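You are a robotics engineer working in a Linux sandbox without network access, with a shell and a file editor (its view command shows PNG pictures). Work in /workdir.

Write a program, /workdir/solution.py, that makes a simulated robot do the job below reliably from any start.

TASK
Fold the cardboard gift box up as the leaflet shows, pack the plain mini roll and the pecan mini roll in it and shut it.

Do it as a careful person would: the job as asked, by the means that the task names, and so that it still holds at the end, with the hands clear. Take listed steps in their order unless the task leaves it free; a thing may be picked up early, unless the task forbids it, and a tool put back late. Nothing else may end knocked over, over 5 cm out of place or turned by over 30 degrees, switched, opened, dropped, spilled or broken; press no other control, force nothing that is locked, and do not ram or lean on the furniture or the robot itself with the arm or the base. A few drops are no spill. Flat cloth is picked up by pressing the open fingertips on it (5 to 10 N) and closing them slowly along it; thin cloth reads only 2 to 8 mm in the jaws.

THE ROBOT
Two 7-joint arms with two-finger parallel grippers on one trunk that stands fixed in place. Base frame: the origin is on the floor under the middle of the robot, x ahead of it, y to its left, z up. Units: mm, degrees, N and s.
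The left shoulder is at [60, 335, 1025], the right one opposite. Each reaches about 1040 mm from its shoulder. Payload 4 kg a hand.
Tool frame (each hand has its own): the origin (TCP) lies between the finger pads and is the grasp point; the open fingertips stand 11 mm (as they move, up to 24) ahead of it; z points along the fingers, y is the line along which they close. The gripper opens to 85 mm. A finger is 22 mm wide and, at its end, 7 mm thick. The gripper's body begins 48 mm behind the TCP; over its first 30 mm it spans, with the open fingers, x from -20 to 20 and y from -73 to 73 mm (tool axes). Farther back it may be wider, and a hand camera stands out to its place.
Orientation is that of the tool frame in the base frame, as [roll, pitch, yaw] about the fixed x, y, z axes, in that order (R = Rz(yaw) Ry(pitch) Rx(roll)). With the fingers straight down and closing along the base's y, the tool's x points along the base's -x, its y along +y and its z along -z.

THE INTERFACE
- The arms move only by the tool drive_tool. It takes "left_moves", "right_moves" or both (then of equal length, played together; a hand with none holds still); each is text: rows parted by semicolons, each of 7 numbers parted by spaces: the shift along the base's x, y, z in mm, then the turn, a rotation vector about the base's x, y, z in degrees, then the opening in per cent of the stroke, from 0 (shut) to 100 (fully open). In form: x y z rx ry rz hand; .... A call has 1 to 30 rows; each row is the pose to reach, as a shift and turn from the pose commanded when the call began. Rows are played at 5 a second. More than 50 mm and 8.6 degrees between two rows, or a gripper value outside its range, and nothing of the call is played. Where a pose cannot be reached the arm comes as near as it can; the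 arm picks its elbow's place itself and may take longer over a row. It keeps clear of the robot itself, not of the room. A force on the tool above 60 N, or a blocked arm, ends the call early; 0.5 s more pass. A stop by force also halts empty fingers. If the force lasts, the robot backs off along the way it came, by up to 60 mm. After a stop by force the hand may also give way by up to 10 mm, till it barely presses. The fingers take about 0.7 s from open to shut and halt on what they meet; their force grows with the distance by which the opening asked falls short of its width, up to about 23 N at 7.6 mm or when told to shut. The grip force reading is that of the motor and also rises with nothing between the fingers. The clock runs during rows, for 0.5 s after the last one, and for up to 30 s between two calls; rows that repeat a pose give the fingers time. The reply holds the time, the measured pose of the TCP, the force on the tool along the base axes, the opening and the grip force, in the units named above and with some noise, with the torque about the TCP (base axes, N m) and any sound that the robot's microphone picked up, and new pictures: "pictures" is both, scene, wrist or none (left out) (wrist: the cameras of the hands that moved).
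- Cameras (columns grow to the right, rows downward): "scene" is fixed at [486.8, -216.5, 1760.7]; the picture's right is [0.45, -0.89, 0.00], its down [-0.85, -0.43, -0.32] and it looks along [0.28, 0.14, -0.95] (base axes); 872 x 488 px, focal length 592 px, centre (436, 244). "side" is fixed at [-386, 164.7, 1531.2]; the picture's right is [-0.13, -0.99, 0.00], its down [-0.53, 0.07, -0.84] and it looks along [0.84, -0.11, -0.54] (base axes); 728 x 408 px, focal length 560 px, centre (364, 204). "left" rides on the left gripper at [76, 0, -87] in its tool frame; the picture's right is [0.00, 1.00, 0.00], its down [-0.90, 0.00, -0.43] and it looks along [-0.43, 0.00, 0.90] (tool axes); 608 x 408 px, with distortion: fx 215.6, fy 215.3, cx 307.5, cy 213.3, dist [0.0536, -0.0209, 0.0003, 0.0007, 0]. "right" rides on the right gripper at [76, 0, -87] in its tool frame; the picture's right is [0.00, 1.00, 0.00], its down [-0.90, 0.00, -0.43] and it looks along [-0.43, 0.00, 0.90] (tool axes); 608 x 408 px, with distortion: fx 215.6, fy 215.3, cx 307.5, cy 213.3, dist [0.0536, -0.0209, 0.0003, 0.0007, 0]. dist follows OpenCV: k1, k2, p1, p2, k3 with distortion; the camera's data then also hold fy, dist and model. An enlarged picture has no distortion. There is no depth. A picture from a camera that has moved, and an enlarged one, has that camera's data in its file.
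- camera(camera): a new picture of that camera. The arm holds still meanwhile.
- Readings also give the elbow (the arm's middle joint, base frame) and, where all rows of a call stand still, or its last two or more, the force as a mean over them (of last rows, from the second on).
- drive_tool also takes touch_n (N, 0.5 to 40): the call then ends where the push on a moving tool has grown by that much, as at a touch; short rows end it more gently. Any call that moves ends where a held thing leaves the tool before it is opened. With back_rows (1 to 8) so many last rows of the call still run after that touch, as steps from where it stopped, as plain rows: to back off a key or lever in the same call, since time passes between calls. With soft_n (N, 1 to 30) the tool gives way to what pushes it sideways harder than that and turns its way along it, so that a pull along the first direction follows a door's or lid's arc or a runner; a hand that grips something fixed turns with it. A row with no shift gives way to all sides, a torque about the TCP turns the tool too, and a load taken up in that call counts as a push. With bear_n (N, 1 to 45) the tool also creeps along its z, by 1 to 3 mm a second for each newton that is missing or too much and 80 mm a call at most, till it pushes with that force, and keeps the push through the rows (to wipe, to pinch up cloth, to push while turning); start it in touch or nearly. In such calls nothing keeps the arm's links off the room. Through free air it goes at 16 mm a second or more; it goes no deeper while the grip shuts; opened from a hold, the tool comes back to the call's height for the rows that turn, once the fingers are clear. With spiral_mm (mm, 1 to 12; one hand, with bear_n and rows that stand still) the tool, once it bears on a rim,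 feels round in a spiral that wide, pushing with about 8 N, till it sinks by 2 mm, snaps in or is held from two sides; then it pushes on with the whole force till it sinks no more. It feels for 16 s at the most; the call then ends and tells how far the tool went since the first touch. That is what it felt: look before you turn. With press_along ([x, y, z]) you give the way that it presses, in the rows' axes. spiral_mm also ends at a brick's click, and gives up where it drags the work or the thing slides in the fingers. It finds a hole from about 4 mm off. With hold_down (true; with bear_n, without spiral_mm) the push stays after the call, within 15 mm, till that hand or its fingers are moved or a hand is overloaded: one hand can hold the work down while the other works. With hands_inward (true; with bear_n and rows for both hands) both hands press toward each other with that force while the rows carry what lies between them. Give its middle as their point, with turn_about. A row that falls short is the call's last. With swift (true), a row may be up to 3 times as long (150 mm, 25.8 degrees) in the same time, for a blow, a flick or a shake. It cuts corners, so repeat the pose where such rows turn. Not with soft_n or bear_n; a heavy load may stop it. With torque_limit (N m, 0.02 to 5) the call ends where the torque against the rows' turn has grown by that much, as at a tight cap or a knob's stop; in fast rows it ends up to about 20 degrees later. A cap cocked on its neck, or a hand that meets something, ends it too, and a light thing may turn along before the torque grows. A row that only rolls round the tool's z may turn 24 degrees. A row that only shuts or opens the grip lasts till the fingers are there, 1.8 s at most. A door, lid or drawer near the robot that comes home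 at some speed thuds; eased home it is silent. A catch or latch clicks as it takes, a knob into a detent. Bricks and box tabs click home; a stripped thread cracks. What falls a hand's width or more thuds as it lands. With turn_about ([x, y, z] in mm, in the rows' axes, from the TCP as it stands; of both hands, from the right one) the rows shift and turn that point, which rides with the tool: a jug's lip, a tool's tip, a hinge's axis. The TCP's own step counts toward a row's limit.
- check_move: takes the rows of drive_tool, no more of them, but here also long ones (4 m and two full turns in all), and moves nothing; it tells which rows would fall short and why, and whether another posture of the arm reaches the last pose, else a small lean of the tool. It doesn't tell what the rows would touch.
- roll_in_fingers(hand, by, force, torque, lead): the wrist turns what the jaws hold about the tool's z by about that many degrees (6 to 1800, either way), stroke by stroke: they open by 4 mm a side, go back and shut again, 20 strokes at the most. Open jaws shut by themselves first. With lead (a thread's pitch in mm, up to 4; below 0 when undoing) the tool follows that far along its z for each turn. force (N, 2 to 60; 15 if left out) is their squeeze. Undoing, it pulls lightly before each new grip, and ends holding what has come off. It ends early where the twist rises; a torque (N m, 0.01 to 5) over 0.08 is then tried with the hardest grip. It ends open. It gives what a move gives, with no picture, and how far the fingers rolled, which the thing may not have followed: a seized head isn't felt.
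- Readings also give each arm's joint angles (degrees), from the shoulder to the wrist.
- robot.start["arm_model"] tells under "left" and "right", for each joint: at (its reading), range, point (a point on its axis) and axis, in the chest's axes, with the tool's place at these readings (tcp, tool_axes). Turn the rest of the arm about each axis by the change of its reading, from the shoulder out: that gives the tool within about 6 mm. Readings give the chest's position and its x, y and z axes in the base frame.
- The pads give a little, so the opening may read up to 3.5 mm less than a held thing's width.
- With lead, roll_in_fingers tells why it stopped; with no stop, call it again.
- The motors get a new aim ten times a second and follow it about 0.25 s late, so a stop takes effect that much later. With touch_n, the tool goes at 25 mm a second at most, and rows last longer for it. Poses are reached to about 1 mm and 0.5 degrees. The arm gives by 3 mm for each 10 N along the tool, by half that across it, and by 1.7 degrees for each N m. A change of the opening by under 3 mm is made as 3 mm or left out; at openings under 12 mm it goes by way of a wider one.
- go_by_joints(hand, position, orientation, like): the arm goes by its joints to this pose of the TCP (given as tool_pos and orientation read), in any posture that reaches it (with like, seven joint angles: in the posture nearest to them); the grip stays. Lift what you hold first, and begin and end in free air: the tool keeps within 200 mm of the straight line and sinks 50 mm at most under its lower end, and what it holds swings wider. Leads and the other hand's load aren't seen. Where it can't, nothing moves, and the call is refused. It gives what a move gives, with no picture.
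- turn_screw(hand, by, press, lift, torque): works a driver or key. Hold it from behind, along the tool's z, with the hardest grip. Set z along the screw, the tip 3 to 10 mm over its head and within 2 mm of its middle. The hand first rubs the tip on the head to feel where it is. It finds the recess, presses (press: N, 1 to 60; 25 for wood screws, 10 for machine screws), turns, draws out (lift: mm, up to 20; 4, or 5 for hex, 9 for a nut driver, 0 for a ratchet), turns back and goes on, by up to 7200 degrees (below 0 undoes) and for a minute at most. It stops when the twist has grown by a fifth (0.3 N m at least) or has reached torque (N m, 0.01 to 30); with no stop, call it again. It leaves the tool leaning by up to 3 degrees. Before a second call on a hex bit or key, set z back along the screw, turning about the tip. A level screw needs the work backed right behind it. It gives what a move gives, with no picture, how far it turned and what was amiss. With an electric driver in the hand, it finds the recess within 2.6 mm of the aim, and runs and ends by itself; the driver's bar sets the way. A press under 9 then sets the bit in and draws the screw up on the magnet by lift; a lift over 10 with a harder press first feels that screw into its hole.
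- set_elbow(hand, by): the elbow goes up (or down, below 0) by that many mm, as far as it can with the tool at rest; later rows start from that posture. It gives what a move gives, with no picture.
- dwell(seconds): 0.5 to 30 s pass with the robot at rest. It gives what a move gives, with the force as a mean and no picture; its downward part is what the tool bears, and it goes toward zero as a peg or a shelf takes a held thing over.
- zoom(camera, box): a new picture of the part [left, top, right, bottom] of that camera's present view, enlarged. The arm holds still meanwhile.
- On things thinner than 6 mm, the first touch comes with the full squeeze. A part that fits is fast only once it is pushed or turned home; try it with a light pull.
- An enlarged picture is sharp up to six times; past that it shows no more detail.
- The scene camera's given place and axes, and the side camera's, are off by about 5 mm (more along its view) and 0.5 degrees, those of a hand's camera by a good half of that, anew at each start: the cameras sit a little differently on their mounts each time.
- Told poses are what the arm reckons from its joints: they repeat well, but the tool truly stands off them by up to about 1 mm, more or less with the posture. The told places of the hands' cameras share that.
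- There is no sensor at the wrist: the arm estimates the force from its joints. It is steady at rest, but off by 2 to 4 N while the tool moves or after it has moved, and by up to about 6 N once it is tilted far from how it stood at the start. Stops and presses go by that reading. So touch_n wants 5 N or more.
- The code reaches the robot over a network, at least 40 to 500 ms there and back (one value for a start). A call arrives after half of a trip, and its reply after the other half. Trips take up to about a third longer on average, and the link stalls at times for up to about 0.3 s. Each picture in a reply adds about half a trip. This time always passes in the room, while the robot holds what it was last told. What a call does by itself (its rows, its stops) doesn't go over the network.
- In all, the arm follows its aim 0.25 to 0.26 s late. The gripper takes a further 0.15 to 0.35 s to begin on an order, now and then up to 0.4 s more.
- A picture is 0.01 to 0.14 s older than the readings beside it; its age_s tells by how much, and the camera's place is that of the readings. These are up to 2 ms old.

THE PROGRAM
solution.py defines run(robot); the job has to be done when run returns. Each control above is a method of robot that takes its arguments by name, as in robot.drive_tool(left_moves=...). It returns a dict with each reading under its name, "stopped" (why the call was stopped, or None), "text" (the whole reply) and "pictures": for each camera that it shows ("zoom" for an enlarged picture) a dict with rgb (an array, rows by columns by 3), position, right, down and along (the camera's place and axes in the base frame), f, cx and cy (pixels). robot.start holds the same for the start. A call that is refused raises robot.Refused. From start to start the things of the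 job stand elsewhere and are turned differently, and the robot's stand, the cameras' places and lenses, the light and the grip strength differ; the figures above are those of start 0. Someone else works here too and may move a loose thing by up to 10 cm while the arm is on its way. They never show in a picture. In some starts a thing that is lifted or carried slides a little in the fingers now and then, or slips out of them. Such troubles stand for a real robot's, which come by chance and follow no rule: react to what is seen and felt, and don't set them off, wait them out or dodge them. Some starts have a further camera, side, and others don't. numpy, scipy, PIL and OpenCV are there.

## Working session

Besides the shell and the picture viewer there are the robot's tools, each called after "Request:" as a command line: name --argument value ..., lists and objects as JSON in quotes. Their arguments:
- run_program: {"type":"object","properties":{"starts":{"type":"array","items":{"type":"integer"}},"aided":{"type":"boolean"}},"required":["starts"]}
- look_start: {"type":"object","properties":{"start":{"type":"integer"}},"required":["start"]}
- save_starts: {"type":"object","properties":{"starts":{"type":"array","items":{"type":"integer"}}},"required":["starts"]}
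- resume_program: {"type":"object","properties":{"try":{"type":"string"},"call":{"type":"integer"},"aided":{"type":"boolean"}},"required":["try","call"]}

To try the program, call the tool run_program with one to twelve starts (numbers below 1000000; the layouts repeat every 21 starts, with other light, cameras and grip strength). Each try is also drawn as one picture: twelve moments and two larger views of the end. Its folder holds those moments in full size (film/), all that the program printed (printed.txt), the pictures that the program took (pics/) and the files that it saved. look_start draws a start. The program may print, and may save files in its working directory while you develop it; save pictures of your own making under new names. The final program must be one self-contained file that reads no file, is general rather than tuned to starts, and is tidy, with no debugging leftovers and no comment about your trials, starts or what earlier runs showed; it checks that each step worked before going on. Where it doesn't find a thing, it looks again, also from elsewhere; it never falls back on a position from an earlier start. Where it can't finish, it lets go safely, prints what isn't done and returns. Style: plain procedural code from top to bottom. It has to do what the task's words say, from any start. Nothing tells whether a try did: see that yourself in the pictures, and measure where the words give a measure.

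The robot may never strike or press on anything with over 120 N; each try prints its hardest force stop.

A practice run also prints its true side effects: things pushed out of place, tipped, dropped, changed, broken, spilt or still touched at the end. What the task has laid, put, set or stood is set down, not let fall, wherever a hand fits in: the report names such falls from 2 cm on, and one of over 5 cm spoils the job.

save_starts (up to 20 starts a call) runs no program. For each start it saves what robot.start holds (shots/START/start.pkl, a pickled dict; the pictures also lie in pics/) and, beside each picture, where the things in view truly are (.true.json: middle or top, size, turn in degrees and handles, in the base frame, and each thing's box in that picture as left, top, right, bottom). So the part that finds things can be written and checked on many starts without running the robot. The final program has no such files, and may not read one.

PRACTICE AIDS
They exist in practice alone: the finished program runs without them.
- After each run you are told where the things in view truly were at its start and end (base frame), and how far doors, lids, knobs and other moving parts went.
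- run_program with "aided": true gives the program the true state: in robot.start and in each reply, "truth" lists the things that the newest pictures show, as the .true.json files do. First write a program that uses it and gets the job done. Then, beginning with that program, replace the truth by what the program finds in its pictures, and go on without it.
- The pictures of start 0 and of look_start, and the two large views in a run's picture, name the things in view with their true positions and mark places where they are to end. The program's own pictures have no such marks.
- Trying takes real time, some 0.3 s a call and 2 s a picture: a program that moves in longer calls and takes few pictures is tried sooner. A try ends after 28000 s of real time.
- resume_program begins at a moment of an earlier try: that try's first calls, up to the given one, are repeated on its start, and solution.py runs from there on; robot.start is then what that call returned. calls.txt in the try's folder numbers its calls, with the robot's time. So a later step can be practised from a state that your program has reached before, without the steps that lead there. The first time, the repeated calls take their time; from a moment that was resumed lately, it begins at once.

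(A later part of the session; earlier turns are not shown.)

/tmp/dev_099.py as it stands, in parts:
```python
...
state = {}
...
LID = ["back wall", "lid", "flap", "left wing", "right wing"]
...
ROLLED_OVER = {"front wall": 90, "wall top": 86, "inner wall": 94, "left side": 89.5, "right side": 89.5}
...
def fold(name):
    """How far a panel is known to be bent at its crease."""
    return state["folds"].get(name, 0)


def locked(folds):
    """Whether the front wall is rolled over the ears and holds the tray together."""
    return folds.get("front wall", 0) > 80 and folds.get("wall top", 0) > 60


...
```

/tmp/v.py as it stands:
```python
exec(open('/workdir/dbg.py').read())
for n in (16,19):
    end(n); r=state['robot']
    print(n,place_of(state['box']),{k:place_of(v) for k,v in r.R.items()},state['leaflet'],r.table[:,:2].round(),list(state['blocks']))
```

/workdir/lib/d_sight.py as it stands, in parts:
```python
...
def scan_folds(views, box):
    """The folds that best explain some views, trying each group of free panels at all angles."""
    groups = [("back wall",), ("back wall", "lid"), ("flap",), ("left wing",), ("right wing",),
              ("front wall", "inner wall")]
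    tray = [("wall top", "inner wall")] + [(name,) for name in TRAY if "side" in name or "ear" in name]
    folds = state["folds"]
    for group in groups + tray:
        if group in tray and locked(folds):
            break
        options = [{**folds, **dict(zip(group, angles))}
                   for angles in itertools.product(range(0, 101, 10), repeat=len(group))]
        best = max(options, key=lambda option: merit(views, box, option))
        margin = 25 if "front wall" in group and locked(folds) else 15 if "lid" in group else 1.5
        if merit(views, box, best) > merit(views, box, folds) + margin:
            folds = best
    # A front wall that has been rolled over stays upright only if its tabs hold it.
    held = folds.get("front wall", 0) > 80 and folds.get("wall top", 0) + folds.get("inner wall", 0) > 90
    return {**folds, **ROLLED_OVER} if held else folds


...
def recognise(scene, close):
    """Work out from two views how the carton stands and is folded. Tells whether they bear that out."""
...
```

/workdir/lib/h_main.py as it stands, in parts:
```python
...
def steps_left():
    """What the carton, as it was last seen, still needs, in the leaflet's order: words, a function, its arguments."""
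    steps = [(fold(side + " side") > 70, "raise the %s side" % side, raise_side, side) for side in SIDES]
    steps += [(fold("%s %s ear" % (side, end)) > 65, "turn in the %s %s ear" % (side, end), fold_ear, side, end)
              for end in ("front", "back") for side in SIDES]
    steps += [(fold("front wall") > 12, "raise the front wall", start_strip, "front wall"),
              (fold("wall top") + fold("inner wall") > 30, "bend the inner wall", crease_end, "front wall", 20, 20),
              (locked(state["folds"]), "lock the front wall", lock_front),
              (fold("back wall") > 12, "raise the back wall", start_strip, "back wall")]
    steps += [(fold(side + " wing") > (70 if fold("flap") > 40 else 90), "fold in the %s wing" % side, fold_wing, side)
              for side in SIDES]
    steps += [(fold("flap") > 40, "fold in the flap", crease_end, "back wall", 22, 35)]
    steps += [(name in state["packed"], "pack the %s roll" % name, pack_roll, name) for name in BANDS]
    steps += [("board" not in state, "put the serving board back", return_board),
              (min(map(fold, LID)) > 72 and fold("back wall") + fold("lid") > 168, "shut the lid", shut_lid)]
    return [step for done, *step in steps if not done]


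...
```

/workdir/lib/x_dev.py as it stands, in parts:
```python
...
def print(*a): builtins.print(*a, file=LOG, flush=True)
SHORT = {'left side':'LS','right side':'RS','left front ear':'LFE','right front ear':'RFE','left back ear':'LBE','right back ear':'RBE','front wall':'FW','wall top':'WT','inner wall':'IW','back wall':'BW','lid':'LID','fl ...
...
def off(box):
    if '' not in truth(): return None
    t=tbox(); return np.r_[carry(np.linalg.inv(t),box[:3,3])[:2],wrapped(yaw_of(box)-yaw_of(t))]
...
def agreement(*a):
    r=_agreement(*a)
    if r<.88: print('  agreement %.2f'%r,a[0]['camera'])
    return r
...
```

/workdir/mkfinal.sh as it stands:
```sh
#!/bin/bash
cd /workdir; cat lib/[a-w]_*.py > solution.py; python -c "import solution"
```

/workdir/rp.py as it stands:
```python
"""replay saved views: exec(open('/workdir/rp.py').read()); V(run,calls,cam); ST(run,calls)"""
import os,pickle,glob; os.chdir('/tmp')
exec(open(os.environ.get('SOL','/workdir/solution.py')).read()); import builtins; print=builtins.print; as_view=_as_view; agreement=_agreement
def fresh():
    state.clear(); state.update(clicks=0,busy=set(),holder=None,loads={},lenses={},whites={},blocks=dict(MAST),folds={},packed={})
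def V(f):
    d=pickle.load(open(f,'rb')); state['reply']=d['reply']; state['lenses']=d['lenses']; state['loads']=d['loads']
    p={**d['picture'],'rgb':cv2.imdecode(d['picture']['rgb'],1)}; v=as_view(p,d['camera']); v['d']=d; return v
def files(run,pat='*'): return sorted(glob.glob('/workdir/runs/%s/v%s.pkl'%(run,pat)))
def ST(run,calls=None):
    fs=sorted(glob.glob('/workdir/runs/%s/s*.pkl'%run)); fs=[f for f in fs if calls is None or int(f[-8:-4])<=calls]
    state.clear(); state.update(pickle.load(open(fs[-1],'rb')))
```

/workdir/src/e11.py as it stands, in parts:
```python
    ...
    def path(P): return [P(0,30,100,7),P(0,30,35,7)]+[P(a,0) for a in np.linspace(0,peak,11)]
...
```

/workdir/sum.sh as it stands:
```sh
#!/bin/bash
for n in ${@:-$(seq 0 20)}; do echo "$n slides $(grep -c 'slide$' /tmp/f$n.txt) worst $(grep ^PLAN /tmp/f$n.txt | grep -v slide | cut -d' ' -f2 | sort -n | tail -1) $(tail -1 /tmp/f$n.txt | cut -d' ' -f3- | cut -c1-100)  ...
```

View /tmp/drift.png

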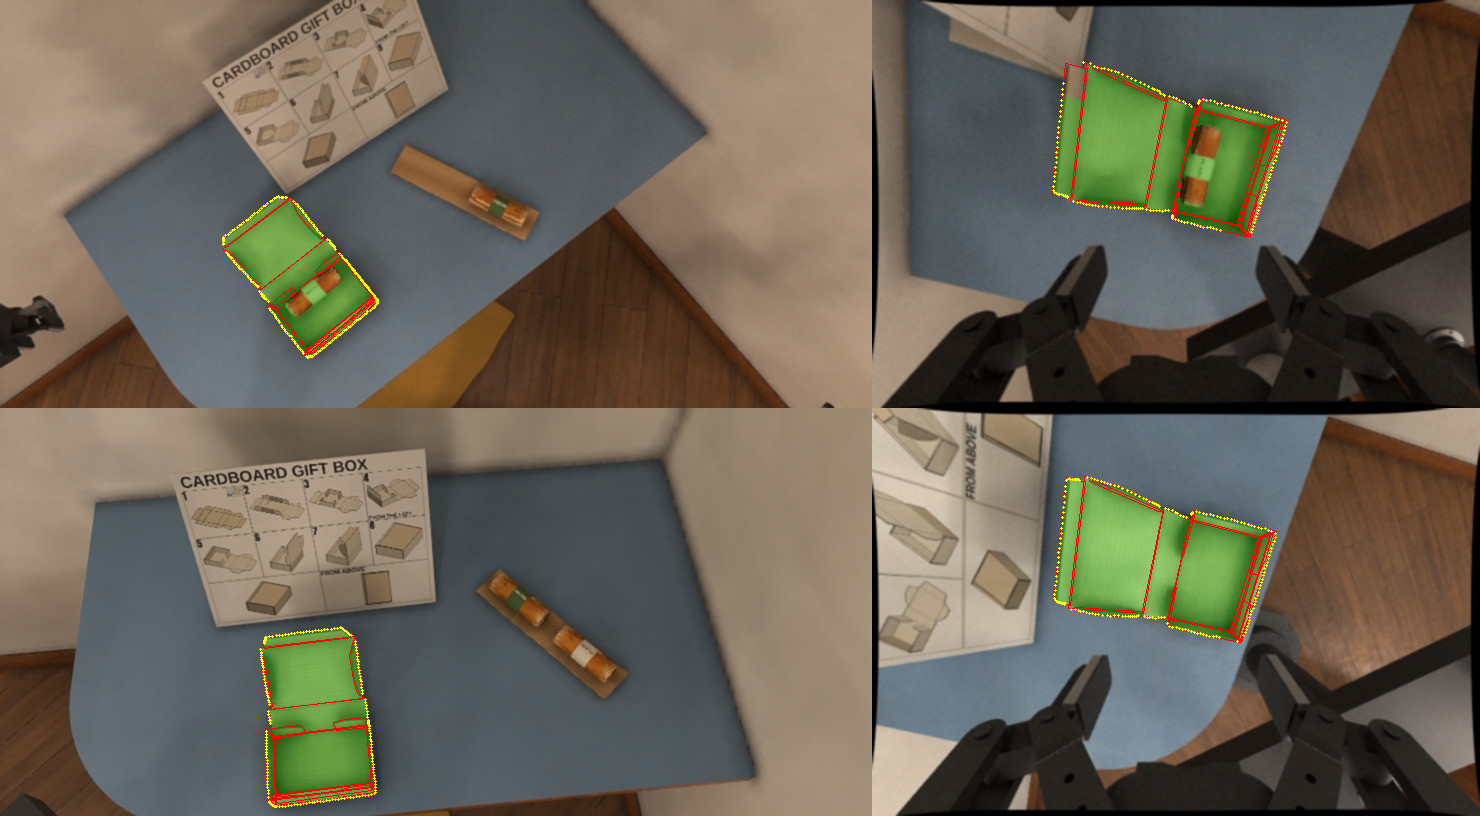

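```bash
cd /workdir && python - <<'E'
def sub(f,a,b):
    s=open('lib/'+f).read(); assert s.count(a)==1,(f,a,s.count(a)); open('lib/'+f,'w').write(s.replace(a,b))
sub('d_sight.py','range(0, 101, 10), repeat=len(group))','range(0, 101, 5 * len(group)), repeat=len(group))')
sub('h_main.py','(fold("back wall") > 12, "raise the back wall"','(fold("back wall") + fold("lid") > 12, "raise the back wall"')
E
cat lib/[a-w]_*.py lib/x_dev.py > /tmp/dev_099.py
cat > /tmp/reg.py <<'E'
exec(open('/workdir/rp.py').read())
import sys
run=sys.argv[1]
ends=[int(f[-8:-4]) for f in sorted(glob.glob('/workdir/runs/%s/s*.pkl'%run))]
for prev,end in zip(ends,ends[1:]):
    fs=[f for f in files(run) if int(os.path.basename(f)[1:5])<=end][-2:]
    ST(run,prev)
    sc,cl=V(fs[0]),V(fs[1])
    if sc['camera']!='scene': continue
    state['box']=cl['d']['box']; state['folds']=dict(cl['d']['folds'])
    t={n:x['now'] for n,x in {**sc['d']['truth'],**cl['d']['truth']}.items() if 'now' in x}
    if t.get('lid',0)<10 and fold('lid')>3:
        state['folds']['back wall']=t.get('back wall',38) if fold('back wall') not in (44,20) else fold('back wall'); state['folds']['lid']=0
    if locked(state['folds']): state['folds'].update(ROLLED_OVER)
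    ok=recognise(sc,cl); state['reply']['truth']=[{**x} for x in {**sc['d']['truth'],**cl['d']['truth']}.values()]
    o=off(state['box'])
    print(run,end,int(ok),*['%.1f'%(fold(n)-t.get(n,np.nan)) for n in SHORT],*['%.2f'%x for x in o],'%.2f'%agreement(cl,state['box'],state['folds']))
E
time for v in 097 099; do ls runs | grep 098_ | SOL=/tmp/dev_$v.py xargs -P 2 -n 1 python /tmp/reg.py > /tmp/reg_$v.txt; done
python - <<'E'
import numpy as np
np.set_printoptions(precision=1,suppress=True,linewidth=200)
print('LS RS LFE RFE LBE RBE FW WT IW BW LID FL LW RW x y yaw')
for v in ('097','099'):
    L=[l.split() for l in open('/tmp/reg_%s.txt'%v)]; A=np.array([l[2:] for l in L],float)
    print(v,len(A),'ok',A[:,0].sum(),'\n rms',np.sqrt(np.nanmean(A[:,1:-1]**2,0)),'\n max',np.nanmax(abs(A[:,1:-1]),0),'agree',100*np.percentile(A[:,-1],[0,5,50]))
E
```

```text
Still running in the background as job /tmp/bash_jobs.1000/5190e6ddfdf5 (pid 19778).
```

```bash
cat /tmp/bash_jobs.1000/5190e6ddfdf5/stdout; tail -5 /tmp/bash_jobs.1000/5190e6ddfdf5/stderr; cat /workdir/all.sh
```

```text
LS RS LFE RFE LBE RBE FW WT IW BW LID FL LW RW x y yaw
097 242 ok 242.0 
 rms [1.2 2.2 1.9 1.6 0.9 0.8 0.7 4.  5.1 3.3 4.7 2.3 1.6 1.6 1.  1.  0.3] 
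 max [ 4.3  6.2  8.   3.6  3.   2.9  2.5  8.3  8.4 27.  40.2  9.1 10.4  6.7  5.3  2.8  0.8] agree [81. 90. 98.]
099 242 ok 242.0 
 rms [0.3 0.3 1.9 1.6 0.9 0.8 0.7 4.  5.1 1.6 2.  2.3 1.7 1.7 0.8 1.  0.2] 
 max [ 1.   2.1  8.   3.6  3.   2.9  2.5  8.3  8.4 13.1 19.   9.4 10.9  6.8  2.7  2.8  0.7] agree [97. 97. 98.]

real	12m23.927s
user	23m57.006s
sys	0m6.571s
#!/bin/bash
# dry run of solution.py on layouts; compact summary
cd /workdir; L=${@:-$(seq 0 20)}; cp ${SRC:-solution.py} /tmp/sol_all.py
echo $L | tr ' ' '\n' | SOL=/tmp/sol_all.py OMP_NUM_THREADS=1 OPENBLAS_NUM_THREADS=1 xargs -P2 -I{} sh -c 'nice -n 19 python fake.py {} > /tmp/f{}.txt 2>&1'
./sum.sh $L
```

```bash
cd /workdir && awk '($12>4||$12<-4)' /tmp/reg_099.txt; ./mkfinal.sh && awk 'length>120' solution.py; timeout 560 ./all.sh 0 12
```

```text
098_start117 264 1 -0.1 0.6 2.3 2.6 1.7 0.9 0.3 0.2 nan 0.3 0.1 nan -0.2 -0.1 0.90 0.04 0.22 0.98
098_start117 280 1 0.2 -0.0 2.9 3.3 1.8 0.9 -1.0 -1.2 7.8 0.3 0.2 nan nan -0.1 0.89 -0.52 0.20 0.98
098_start117 297 1 0.1 -0.1 2.8 3.3 1.4 1.1 -1.4 -1.3 7.1 0.3 0.1 nan nan -0.1 0.64 -1.45 0.01 0.98
098_start117 402 1 0.3 0.1 nan -0.2 1.5 1.2 0.3 -3.4 4.2 0.5 -0.0 -0.0 nan -0.3 0.06 1.13 0.25 0.99
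098_start117 476 1 nan -0.2 nan -0.2 1.2 0.9 0.2 -6.2 7.1 -0.6 -0.6 5.6 -0.9 -0.3 -0.02 -0.70 0.18 0.98
098_start117 495 1 -0.4 nan -0.6 nan 1.2 1.1 0.2 -6.2 7.1 -0.7 -0.5 5.3 -1.1 -0.2 0.23 0.30 0.14 0.98
098_start117 534 1 -0.3 nan -0.6 nan 1.1 0.9 0.3 -7.3 8.2 -0.3 -0.8 5.6 -0.2 -0.9 0.01 0.09 0.51 0.98
098_start117 565 1 -0.2 nan -0.6 nan 1.2 0.9 0.5 -7.5 8.4 -0.5 0.2 0.4 0.5 -0.4 -0.03 -0.06 0.27 0.98
098_start117 577 1 -0.2 nan -0.6 nan 1.2 0.9 0.6 -7.5 8.4 -0.6 0.3 0.8 0.7 -0.2 -0.05 -0.61 0.20 0.98
098_start117 589 1 -0.3 nan -0.6 nan 1.2 0.9 0.6 -7.5 8.4 -0.2 0.3 -0.8 0.6 -0.3 0.34 -0.27 0.28 0.98
098_start117 601 1 -0.3 nan -0.6 nan 1.2 0.9 0.5 -7.5 8.4 -0.5 0.3 0.3 0.5 -0.5 -0.34 -0.35 0.25 0.98
098_start117 613 1 -0.3 nan -0.6 nan 1.2 0.9 0.5 -7.5 8.4 -0.4 0.3 0.4 0.6 -0.3 -0.03 -0.33 0.24 0.98
098_start105 78 1 0.0 0.0 -0.1 nan 0.2 0.0 0.2 0.1 nan 0.0 -0.0 -0.0 0.0 0.0 -0.65 -1.16 -0.03 0.99
098_start105 116 1 -0.1 -0.5 -0.5 0.4 0.3 0.5 0.1 0.1 nan 0.1 0.0 nan 0.0 0.0 -0.35 -1.58 0.14 0.99
098_start105 146 1 0.1 -0.7 0.8 0.3 -0.1 0.7 0.1 0.1 nan 0.2 -0.1 nan -0.1 -0.1 -0.63 -1.17 0.04 0.99
098_start105 176 1 0.0 -0.8 1.0 0.9 0.1 0.7 0.0 0.2 nan 0.4 0.1 nan -0.1 -0.1 -0.28 -0.62 -0.02 0.99
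098_start105 207 1 0.0 -0.7 1.3 1.2 0.6 0.6 0.3 0.5 nan 0.1 0.1 nan -0.1 -0.1 -0.76 -1.01 -0.21 0.99
098_start105 238 1 -0.1 -0.5 1.6 1.5 0.6 -0.1 0.4 0.8 nan 0.2 -0.1 nan -0.1 -0.1 -0.14 -1.26 0.07 0.99
098_start105 257 1 -0.0 -0.3 2.5 2.3 0.3 -0.4 -0.7 -1.1 7.8 0.5 -0.3 nan -0.1 nan -0.52 -1.18 0.00 0.99
098_start119 313 1 -0.3 0.4 1.9 2.3 0.6 0.4 -2.0 7.2 -5.2 0.0 0.1 nan 0.0 nan -0.32 1.05 0.21 0.99
098_start119 330 1 0.2 -0.2 2.1 2.6 0.6 0.6 -1.6 7.0 -5.4 0.4 -0.1 nan nan -0.4 -1.14 -0.08 -0.04 0.99
098_start119 382 1 -0.0 -0.1 -0.8 nan 0.7 0.7 0.1 -3.7 4.6 0.6 -0.2 -0.1 -0.0 nan -0.66 -1.97 0.18 0.99
098_start118 113 1 0.1 0.3 -0.1 0.1 0.2 -0.1 0.2 0.2 nan 0.1 -0.0 nan 0.1 -0.1 -0.35 0.21 0.07 0.99
098_start118 155 1 0.1 0.2 0.4 0.1 0.3 -0.4 0.2 0.2 nan 0.1 -0.0 nan 0.1 -0.1 -0.72 0.84 0.14 0.98
098_start118 185 1 0.2 -0.4 1.4 0.4 0.2 -0.3 0.2 0.2 nan 0.3 0.0 nan -0.1 -0.2 -0.82 0.29 -0.10 0.98
098_start118 202 1 0.0 -0.4 2.0 0.5 0.5 0.4 0.2 nan nan -0.0 -0.1 -0.1 -0.1 -0.2 -0.39 -0.10 -0.04 0.98
098_start118 234 1 0.2 -0.3 2.3 1.3 0.7 0.5 0.2 0.2 nan 0.0 -0.3 nan -0.1 -0.2 -0.37 0.34 -0.18 0.98
098_start118 265 1 0.0 -0.3 2.6 1.6 1.1 0.4 0.5 nan nan -0.1 -0.2 -0.2 -0.1 -0.2 -0.65 0.39 -0.16 0.98
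098_start118 297 1 -0.3 -0.4 2.7 1.8 0.7 1.2 1.5 nan nan -0.3 -0.3 -0.1 -0.1 -0.2 -0.32 0.29 0.02 0.98
098_start118 314 1 -0.0 -0.6 3.0 2.1 0.5 1.0 1.1 nan nan -0.1 -0.1 -0.1 -0.1 -0.1 -0.68 0.41 0.10 0.98
098_start118 583 1 nan -0.2 nan -1.2 -0.2 0.0 0.6 -7.2 8.1 -2.7 -0.5 -0.9 -0.9 -2.5 -0.08 -0.03 0.34 0.97
098_start118 615 1 nan 0.1 nan -1.2 -0.3 0.0 0.6 -7.1 8.0 -4.1 -0.5 0.9 -2.0 -2.8 -0.60 -0.16 0.19 0.97
098_start118 642 1 nan 0.1 nan -1.2 -0.2 0.1 0.6 -7.1 7.9 -2.4 -0.5 1.0 -1.1 -1.2 -0.77 -0.08 -0.15 0.97
098_start118 680 1 nan -0.0 nan -1.2 -0.2 0.1 0.6 -7.1 7.9 -1.3 -0.5 0.9 -0.9 0.1 -0.43 -0.09 -0.28 0.97
098_start118 751 1 nan -0.0 nan -1.2 0.8 0.1 0.6 -7.1 7.9 -1.6 -0.5 0.9 -1.5 -0.1 -0.31 -0.74 0.01 0.97
098_start118 769 1 nan -0.3 nan -1.2 0.9 0.3 0.4 -7.1 7.9 -0.9 -0.4 1.4 -0.1 0.4 -0.25 -0.21 0.04 0.98
098_start118 818 1 nan -0.2 nan -1.2 -3.0 -2.7 0.5 -6.9 7.7 -1.9 -4.8 5.0 -0.1 -0.5 0.13 -0.57 -0.25 0.97
098_start120 203 1 0.2 0.5 2.4 2.0 -0.1 0.6 -0.8 -0.1 nan 0.2 -0.3 nan -0.1 -0.2 2.71 -0.26 0.07 0.98
098_start120 233 1 0.1 0.0 2.6 2.4 1.2 0.7 -0.5 0.4 nan 0.2 -0.3 nan -0.1 -0.2 2.44 -0.36 0.11 0.98
098_start120 265 1 0.1 0.2 3.1 2.8 1.3 0.2 -0.4 0.4 nan -0.1 -0.1 nan -0.1 -0.2 2.25 -0.07 0.07 0.98
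098_start120 295 1 -0.2 0.4 3.9 3.6 0.9 -0.2 -2.5 -1.4 7.9 0.2 -0.4 nan -0.2 nan 2.61 -0.76 0.04 0.99
098_start120 313 1 -0.1 0.5 4.1 3.5 1.1 -0.3 -0.7 -1.4 6.9 -0.1 -0.4 -0.2 -0.2 nan 1.35 -1.89 0.01 0.98
098_start120 477 1 nan -0.0 nan 0.4 1.1 -0.6 0.5 -7.4 8.2 -0.5 -0.8 -0.6 -3.7 -0.1 -0.63 -2.34 0.21 0.98
098_start120 493 1 -0.4 nan 0.7 nan 1.5 -0.5 0.5 -7.4 8.2 -1.2 -0.7 -0.6 -1.4 -0.1 -0.13 -0.91 0.28 0.98
098_start120 531 1 -0.4 nan 0.7 nan 1.0 -0.6 0.7 -7.0 7.9 -0.9 -0.7 -0.6 -0.4 -0.4 -0.34 -0.73 0.04 0.97
098_start120 562 1 -0.3 nan 0.7 nan 1.1 -0.6 0.6 -7.2 8.1 -1.7 -0.6 0.3 -0.2 -0.3 -0.36 -0.19 -0.00 0.97
098_start120 602 1 -0.3 nan 0.7 nan 1.1 -0.6 0.7 -7.2 8.1 -1.2 -0.5 -1.1 -0.5 -5.0 -0.44 -0.18 -0.23 0.98
098_start120 641 1 -0.2 nan 0.7 nan 1.6 1.0 0.7 -7.2 8.1 -1.2 -0.5 -1.0 -0.5 -6.2 -0.66 -0.29 -0.01 0.98
098_start120 662 1 0.2 nan 0.7 nan 1.6 1.1 0.6 -7.2 8.0 0.4 -0.3 -1.4 0.3 -5.5 -0.39 0.28 -0.22 0.97
098_start120 707 1 nan 0.0 nan 0.4 -1.7 -2.7 0.6 -7.0 7.9 -1.2 -4.6 4.9 0.9 -4.8 -2.22 -1.02 0.24 0.97
098_start121 329 1 0.4 0.0 1.6 2.7 -0.2 0.4 -1.6 -1.1 7.9 -0.0 -0.2 nan -0.0 nan 0.29 -0.76 0.02 0.99
098_start121 347 1 -0.3 0.2 1.5 2.7 -0.1 0.4 -1.2 -1.2 6.7 0.0 -0.1 nan -0.0 nan 0.95 -0.40 0.39 0.99
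098_start121 451 1 0.1 0.2 -1.4 -0.4 0.0 0.6 0.3 -3.3 4.2 0.1 -0.0 nan -0.1 nan 0.48 -0.87 -0.05 0.98
098_start121 511 1 -0.5 nan -1.4 nan -0.2 0.2 0.7 -6.4 7.3 2.2 -0.8 -0.7 -0.2 -0.4 2.46 0.04 0.27 0.98
098_start121 528 1 -0.3 -0.1 -1.4 nan -0.2 0.5 nan -6.4 7.3 -0.1 -0.6 -0.8 -0.5 -0.4 0.06 -0.81 0.31 0.98
098_start121 568 1 -0.2 nan -1.4 nan -0.2 0.3 0.5 -6.8 7.6 -0.7 -0.6 4.4 -1.0 -0.7 0.04 -0.31 0.47 0.98
098_start121 599 1 -0.3 nan -1.4 nan -0.3 0.2 0.6 -7.2 8.0 -0.8 0.2 1.3 -0.4 -0.5 -0.51 -0.29 -0.09 0.98
098_start121 628 1 -0.2 nan -1.4 nan -0.2 0.3 0.6 -7.1 8.0 -0.1 0.1 -1.3 0.4 -0.0 0.11 -0.27 0.24 0.98
098_start121 648 1 -0.3 nan -1.4 nan -0.2 0.3 0.6 -7.1 8.0 -0.5 0.1 -0.8 0.0 -0.2 0.17 -0.46 0.22 0.98
098_start121 698 1 -0.1 nan -1.4 nan -0.2 0.3 0.7 -7.1 8.0 0.1 0.1 -0.9 1.2 -0.0 -0.03 -0.17 0.27 0.98
098_start121 742 1 -0.1 nan -1.4 nan 0.4 0.9 0.6 -7.1 8.0 0.1 0.1 -1.0 1.0 0.1 0.02 -0.48 0.30 0.98
098_start121 768 1 -0.2 nan -1.4 nan 0.4 0.9 0.6 -7.1 8.0 -0.6 0.1 -0.1 0.1 -0.0 0.20 -0.34 0.21 0.98
098_start121 784 1 -0.0 nan -1.4 nan 0.4 0.9 0.5 -7.1 7.9 -0.7 0.1 1.0 -0.3 -0.2 -0.06 -0.49 0.27 0.98
098_start121 832 1 -0.1 nan -1.4 nan -2.4 -1.8 0.5 -6.9 7.7 -1.3 -4.9 5.2 -0.5 0.5 -0.89 -0.76 0.43 0.97
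098_start123 73 1 -0.4 -0.0 -0.3 0.1 0.5 -0.1 0.1 0.1 nan 0.1 0.0 -0.0 -0.0 0.0 0.96 -0.26 -0.18 0.99
098_start123 114 1 -0.3 -0.8 -0.3 0.9 0.3 1.1 0.2 0.1 nan 0.1 0.0 -0.0 -0.0 0.0 0.85 -0.22 -0.05 0.99
098_start123 143 1 -0.2 -1.0 1.0 1.2 -0.1 0.4 -0.2 0.2 nan 1.4 -0.9 -0.1 -0.2 -0.1 0.80 0.13 0.03 0.99
098_start123 179 1 -0.2 -0.8 1.4 0.8 0.2 0.2 0.0 0.3 nan 0.2 0.0 -0.1 -0.2 -0.1 0.75 -0.37 -0.25 0.99
098_start123 214 1 -0.1 -0.7 1.9 0.7 0.4 0.6 0.5 0.5 nan 0.2 -0.2 -0.1 -0.2 -0.1 1.01 0.06 -0.09 0.99
098_start123 246 1 -0.0 -0.6 2.3 0.7 0.1 0.6 0.5 0.5 nan 0.2 -0.1 -0.1 -0.2 -0.1 0.37 0.05 -0.14 0.99
098_start123 267 1 -0.2 -0.4 3.2 1.7 -0.1 0.5 0.3 -1.1 7.8 0.2 -0.1 -0.2 nan -0.0 0.81 -0.17 -0.16 0.99
098_start123 285 1 -0.2 -0.1 3.3 1.7 -0.1 0.5 0.1 -1.1 7.9 0.3 0.1 -0.2 nan -0.0 0.45 0.23 -0.02 0.99
098_start123 387 1 -0.2 -0.1 0.2 nan 0.0 0.5 0.2 -4.9 5.7 0.4 0.1 -0.3 -0.2 0.0 2.30 0.39 -0.20 0.99
098_start123 462 1 nan -0.2 nan -1.5 -0.2 0.1 0.4 -7.3 8.1 -0.6 -0.5 4.4 -0.4 0.1 0.94 -0.59 0.07 0.99
098_start123 483 1 -0.3 -0.3 0.2 nan -0.1 0.1 nan -7.3 8.1 -0.5 -0.7 4.9 -1.4 0.1 0.18 1.06 -0.19 0.98
098_start123 522 1 -0.3 nan 0.2 nan -0.2 0.1 0.4 -6.8 7.6 -0.9 -0.7 4.8 -1.3 -0.9 0.47 1.04 -0.23 0.98
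098_start123 553 1 -0.3 nan 0.2 nan -0.2 0.2 0.5 -7.5 8.4 -0.5 0.3 0.3 0.3 -0.3 0.24 1.31 0.02 0.98
098_start123 594 1 -0.3 nan 0.2 nan -0.2 0.2 0.5 -7.5 8.4 -13.1 19.0 -9.1 -1.3 -1.9 0.05 1.17 0.02 0.98
098_start123 634 1 -0.3 nan 0.2 nan -0.2 0.4 0.5 -7.5 8.4 -12.5 18.4 -9.4 -1.1 -1.8 0.39 0.44 0.04 0.98
098_start123 680 1 -0.1 nan 0.2 -1.5 -2.2 nan 0.6 -7.3 8.1 -2.1 -4.8 5.2 -0.2 -1.6 0.79 0.45 -0.09 0.97
098_start122 271 1 0.3 -0.1 2.4 2.4 0.4 1.5 0.7 nan nan -0.0 -0.2 -0.2 -0.2 -0.1 -0.33 -0.56 0.06 0.99
098_start122 292 1 0.2 -0.2 3.3 3.1 -0.2 1.5 -0.4 -1.1 7.6 0.1 -0.1 -0.2 nan -0.1 -0.83 -0.19 -0.21 0.99
098_start122 310 1 -0.2 -0.3 3.4 2.9 -0.3 1.2 1.6 -1.1 6.7 -0.1 -0.2 -0.2 nan -0.3 -1.60 -2.82 -0.49 0.99
098_start122 414 1 0.1 -0.0 -0.5 nan -0.2 1.1 0.3 -4.2 5.1 0.2 0.0 -0.1 -0.2 nan -0.95 0.01 -0.45 0.99
098_start122 544 1 nan -0.0 nan -1.1 -0.4 0.5 0.5 -7.3 8.2 0.7 -0.5 -0.6 1.6 2.0 -2.16 0.20 -0.69 0.98
098_start122 571 1 nan -0.2 nan -1.1 -0.3 0.7 0.5 -7.3 8.1 0.4 -0.2 -0.6 1.5 1.3 -0.27 -0.01 -0.06 0.98
098_start122 588 1 -0.2 nan -0.5 nan -0.1 0.7 0.5 -7.3 8.1 -0.2 -0.2 -0.6 0.8 0.7 -1.11 -2.17 -0.03 0.98
098_start122 619 1 -0.1 nan -0.5 nan -0.4 0.6 0.6 -7.2 8.0 -0.8 -0.4 2.8 0.2 -0.0 -1.29 -0.10 -0.06 0.98
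098_start122 689 1 -0.1 nan -0.5 nan -0.4 0.6 0.5 -7.2 8.0 -0.8 -0.4 2.4 0.1 -0.1 -0.83 -0.58 -0.02 0.98
098_start122 719 1 nan -0.2 nan -1.1 -0.4 0.7 0.4 -7.2 8.0 -1.2 -0.4 2.2 -0.2 -0.3 -0.06 -1.37 -0.22 0.98
098_start122 738 1 nan -0.2 nan -1.1 -0.4 0.7 0.4 -7.2 8.0 -1.3 -0.3 2.7 -0.0 -0.1 -0.55 -1.06 -0.23 0.98
098_start122 782 1 nan -0.2 nan -1.1 0.3 0.7 0.4 -7.2 8.0 -1.1 -0.2 1.9 0.1 0.1 -0.04 -1.44 -0.31 0.98
098_start122 807 1 nan -0.2 nan -1.1 0.3 0.7 0.4 -7.2 8.0 -1.4 -0.2 2.7 -0.3 0.0 -0.05 -1.09 -0.28 0.98
098_start122 855 1 nan 0.1 -0.5 -1.1 nan -2.4 0.6 -7.1 7.9 -0.7 -5.2 5.5 -0.1 -0.6 1.52 -0.49 -0.25 0.97
098_start125 53 1 -0.1 -0.1 0.1 nan -0.3 -0.3 0.1 0.1 nan 0.2 0.1 0.0 -0.1 -0.1 -0.47 -1.51 0.30 0.99
098_start125 91 1 -0.6 0.0 0.7 nan 0.3 -0.3 0.3 0.2 nan 0.2 0.1 0.0 -0.1 -0.1 -0.53 -0.75 0.18 0.99
098_start125 108 1 -0.4 0.2 0.4 nan -0.0 -0.2 0.3 0.2 nan 0.2 0.1 0.0 -0.1 -0.1 -0.32 -1.03 0.32 0.98
098_start125 144 1 -0.1 -0.1 0.1 0.3 -0.0 0.2 0.3 0.2 nan 0.2 0.1 0.0 -0.1 -0.1 -0.77 -1.00 0.35 0.98
098_start125 161 1 -0.4 -0.2 0.0 0.5 0.2 0.5 0.2 0.2 nan 0.2 0.2 0.0 -0.1 -0.2 -0.79 -1.38 0.26 0.98
098_start125 187 1 -0.5 -0.4 1.4 0.4 -0.2 0.3 0.1 nan nan 0.9 -0.4 0.0 -0.2 -0.2 -0.66 -1.48 0.21 0.98
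098_start125 247 1 0.3 -0.6 2.3 1.8 0.9 0.2 0.4 0.3 nan 0.7 0.2 0.0 -0.2 -0.2 -1.00 1.40 0.46 0.98
098_start125 278 1 -0.2 -0.2 2.2 2.0 1.1 0.7 1.8 0.0 nan -0.1 0.2 0.1 -0.2 -0.2 -0.61 2.01 0.51 0.98
098_start125 293 1 -0.3 -0.1 2.1 2.3 1.0 0.7 1.3 0.0 nan 0.2 0.4 0.1 -0.2 -0.2 -0.92 1.24 0.53 0.98
098_start125 324 1 -0.3 0.0 1.9 2.5 1.0 1.1 1.1 0.2 nan 0.2 0.5 0.1 -0.2 -0.2 -0.94 1.55 0.39 0.97
098_start125 339 1 -0.4 -0.0 1.8 2.3 1.2 0.8 0.8 nan nan -0.1 0.3 0.0 -0.2 -0.2 -0.36 -1.25 0.15 0.98
098_start125 353 1 -0.6 -0.2 2.3 2.6 0.6 0.6 0.1 -1.1 7.7 0.4 0.2 0.1 -0.2 -0.2 -0.68 -1.55 0.33 0.99
098_start125 370 1 -0.3 -0.1 2.4 2.4 0.6 0.1 0.6 -1.1 6.2 0.5 0.1 0.0 -0.2 -0.2 -0.72 -1.64 0.36 0.99
098_start125 517 1 -0.1 -0.2 nan -1.7 0.7 -0.3 0.4 -7.2 8.0 -0.9 -0.4 -0.6 -0.2 -0.3 -1.54 -0.83 0.20 0.98
098_start125 532 1 nan -0.3 nan -1.7 0.7 -0.1 0.4 -7.2 8.0 0.2 -0.4 -0.6 0.5 -0.3 0.31 1.11 -0.06 0.98
098_start125 567 1 nan -0.4 nan -1.7 0.6 -0.3 0.5 -7.2 8.0 -0.4 -0.5 -0.5 -0.0 -3.6 0.12 1.22 0.32 0.98
098_start125 597 1 nan -0.3 nan -1.7 0.7 -0.3 0.6 -7.4 8.3 -1.3 -0.4 1.3 -0.3 -3.6 0.46 0.85 0.50 0.97
098_start125 633 1 nan -0.3 nan -1.7 1.4 0.7 0.5 -7.4 8.3 -0.9 -0.6 1.5 -0.2 -3.6 0.21 1.17 0.43 0.98
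098_start125 657 1 nan -0.1 nan -1.7 1.4 0.7 0.5 -7.4 8.2 -1.8 -0.5 0.1 -1.0 -4.2 -1.17 1.06 0.12 0.97
098_start125 693 1 nan 0.0 nan -1.7 1.7 0.9 0.6 -7.4 8.2 -2.0 -0.4 0.2 -1.0 -3.8 -0.18 1.53 0.18 0.97
098_start125 708 1 -0.1 -0.2 nan -1.7 1.5 0.9 0.4 -7.4 8.2 -3.7 -0.5 5.8 -5.8 -1.0 -1.73 -0.24 0.41 0.97
098_start125 754 1 -0.3 -0.3 nan -1.7 -2.1 -2.8 0.6 -7.2 8.0 -2.6 -5.6 6.0 -4.0 -0.6 -1.35 -1.12 0.06 0.97
098_start124 63 1 -0.0 0.1 0.0 nan -0.2 -0.0 0.1 0.1 nan 0.1 0.0 -0.0 0.0 -0.1 0.43 0.70 -0.05 0.98
098_start124 108 1 -1.0 0.2 0.8 nan -0.0 -0.0 0.2 0.2 nan 0.1 0.0 -0.0 0.0 -0.0 0.84 0.99 -0.08 0.98
098_start124 123 1 -0.5 0.1 0.6 -0.1 0.3 -0.0 0.3 0.2 nan 0.1 0.0 -0.0 nan -0.0 0.80 -0.16 -0.17 0.98
098_start124 161 1 -0.4 0.0 0.8 -0.2 0.7 0.1 0.4 0.2 nan -0.0 0.2 -0.0 0.0 -0.0 0.74 -0.06 -0.14 0.98
098_start124 249 1 -0.4 -0.4 2.0 1.6 0.2 0.8 -0.0 0.2 nan 0.4 -0.0 nan -0.0 -0.1 -0.21 -0.54 -0.03 0.98
098_start124 276 1 0.1 -0.7 2.2 1.8 0.6 0.9 0.3 0.5 nan 0.3 0.1 nan -0.0 -0.0 -0.57 -0.08 -0.04 0.98
098_start124 293 1 -0.5 0.3 2.4 2.1 0.7 0.3 0.1 nan nan 0.2 0.0 -0.3 -0.0 -0.0 -0.35 0.71 -0.21 0.98
098_start124 323 1 -0.6 0.3 2.6 2.3 0.7 0.5 0.3 nan nan 0.3 -0.1 -0.3 -0.0 -0.0 0.48 0.95 0.20 0.98
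098_start124 340 1 -0.7 0.2 2.9 2.2 0.7 0.6 0.3 0.3 nan 0.4 -0.1 -0.3 -0.0 -0.0 0.03 0.40 0.10 0.99
098_start124 354 1 -0.4 0.1 3.7 2.3 0.5 0.5 0.2 -1.1 7.7 0.3 -0.1 -0.4 -0.0 nan 0.35 0.67 -0.10 0.99
098_start124 372 1 0.1 -0.3 3.5 2.5 0.5 0.5 -1.3 -1.2 5.9 0.1 -0.0 nan nan -0.0 -0.11 -0.98 0.10 0.99
098_start124 651 1 nan 0.3 nan -0.8 0.4 0.1 0.7 -4.2 5.0 0.9 -0.6 0.6 -10.2 0.4 -0.61 0.16 0.45 0.97
098_start124 689 1 nan 0.3 nan -0.8 0.4 0.1 0.8 -4.2 5.0 0.2 -0.5 1.7 -9.1 0.2 -0.55 0.30 0.23 0.97
098_start124 729 1 nan 0.3 nan -0.8 2.4 0.1 0.7 -4.2 5.0 0.0 -0.5 2.3 -10.9 1.4 -0.55 0.25 0.23 0.97
098_start124 777 1 -0.1 nan 0.2 nan -1.6 -2.1 0.6 -3.8 4.6 -2.6 -4.4 4.7 -9.9 2.4 -0.02 -0.81 -0.04 0.97
0 slides 0 worst  calls 587 sim 1214 cpu 164.0 
12 slides 0 worst  calls 576 sim 1206 cpu 151.9 
```

```bash
cd /workdir && ./mkfinal.sh && cp solution.py old/final_099.py && rm -rf old/lib_099 && cp -r lib old/lib_099 && diff old/final_097.py solution.py | grep -c '^[<>]'
```

```text
34
```

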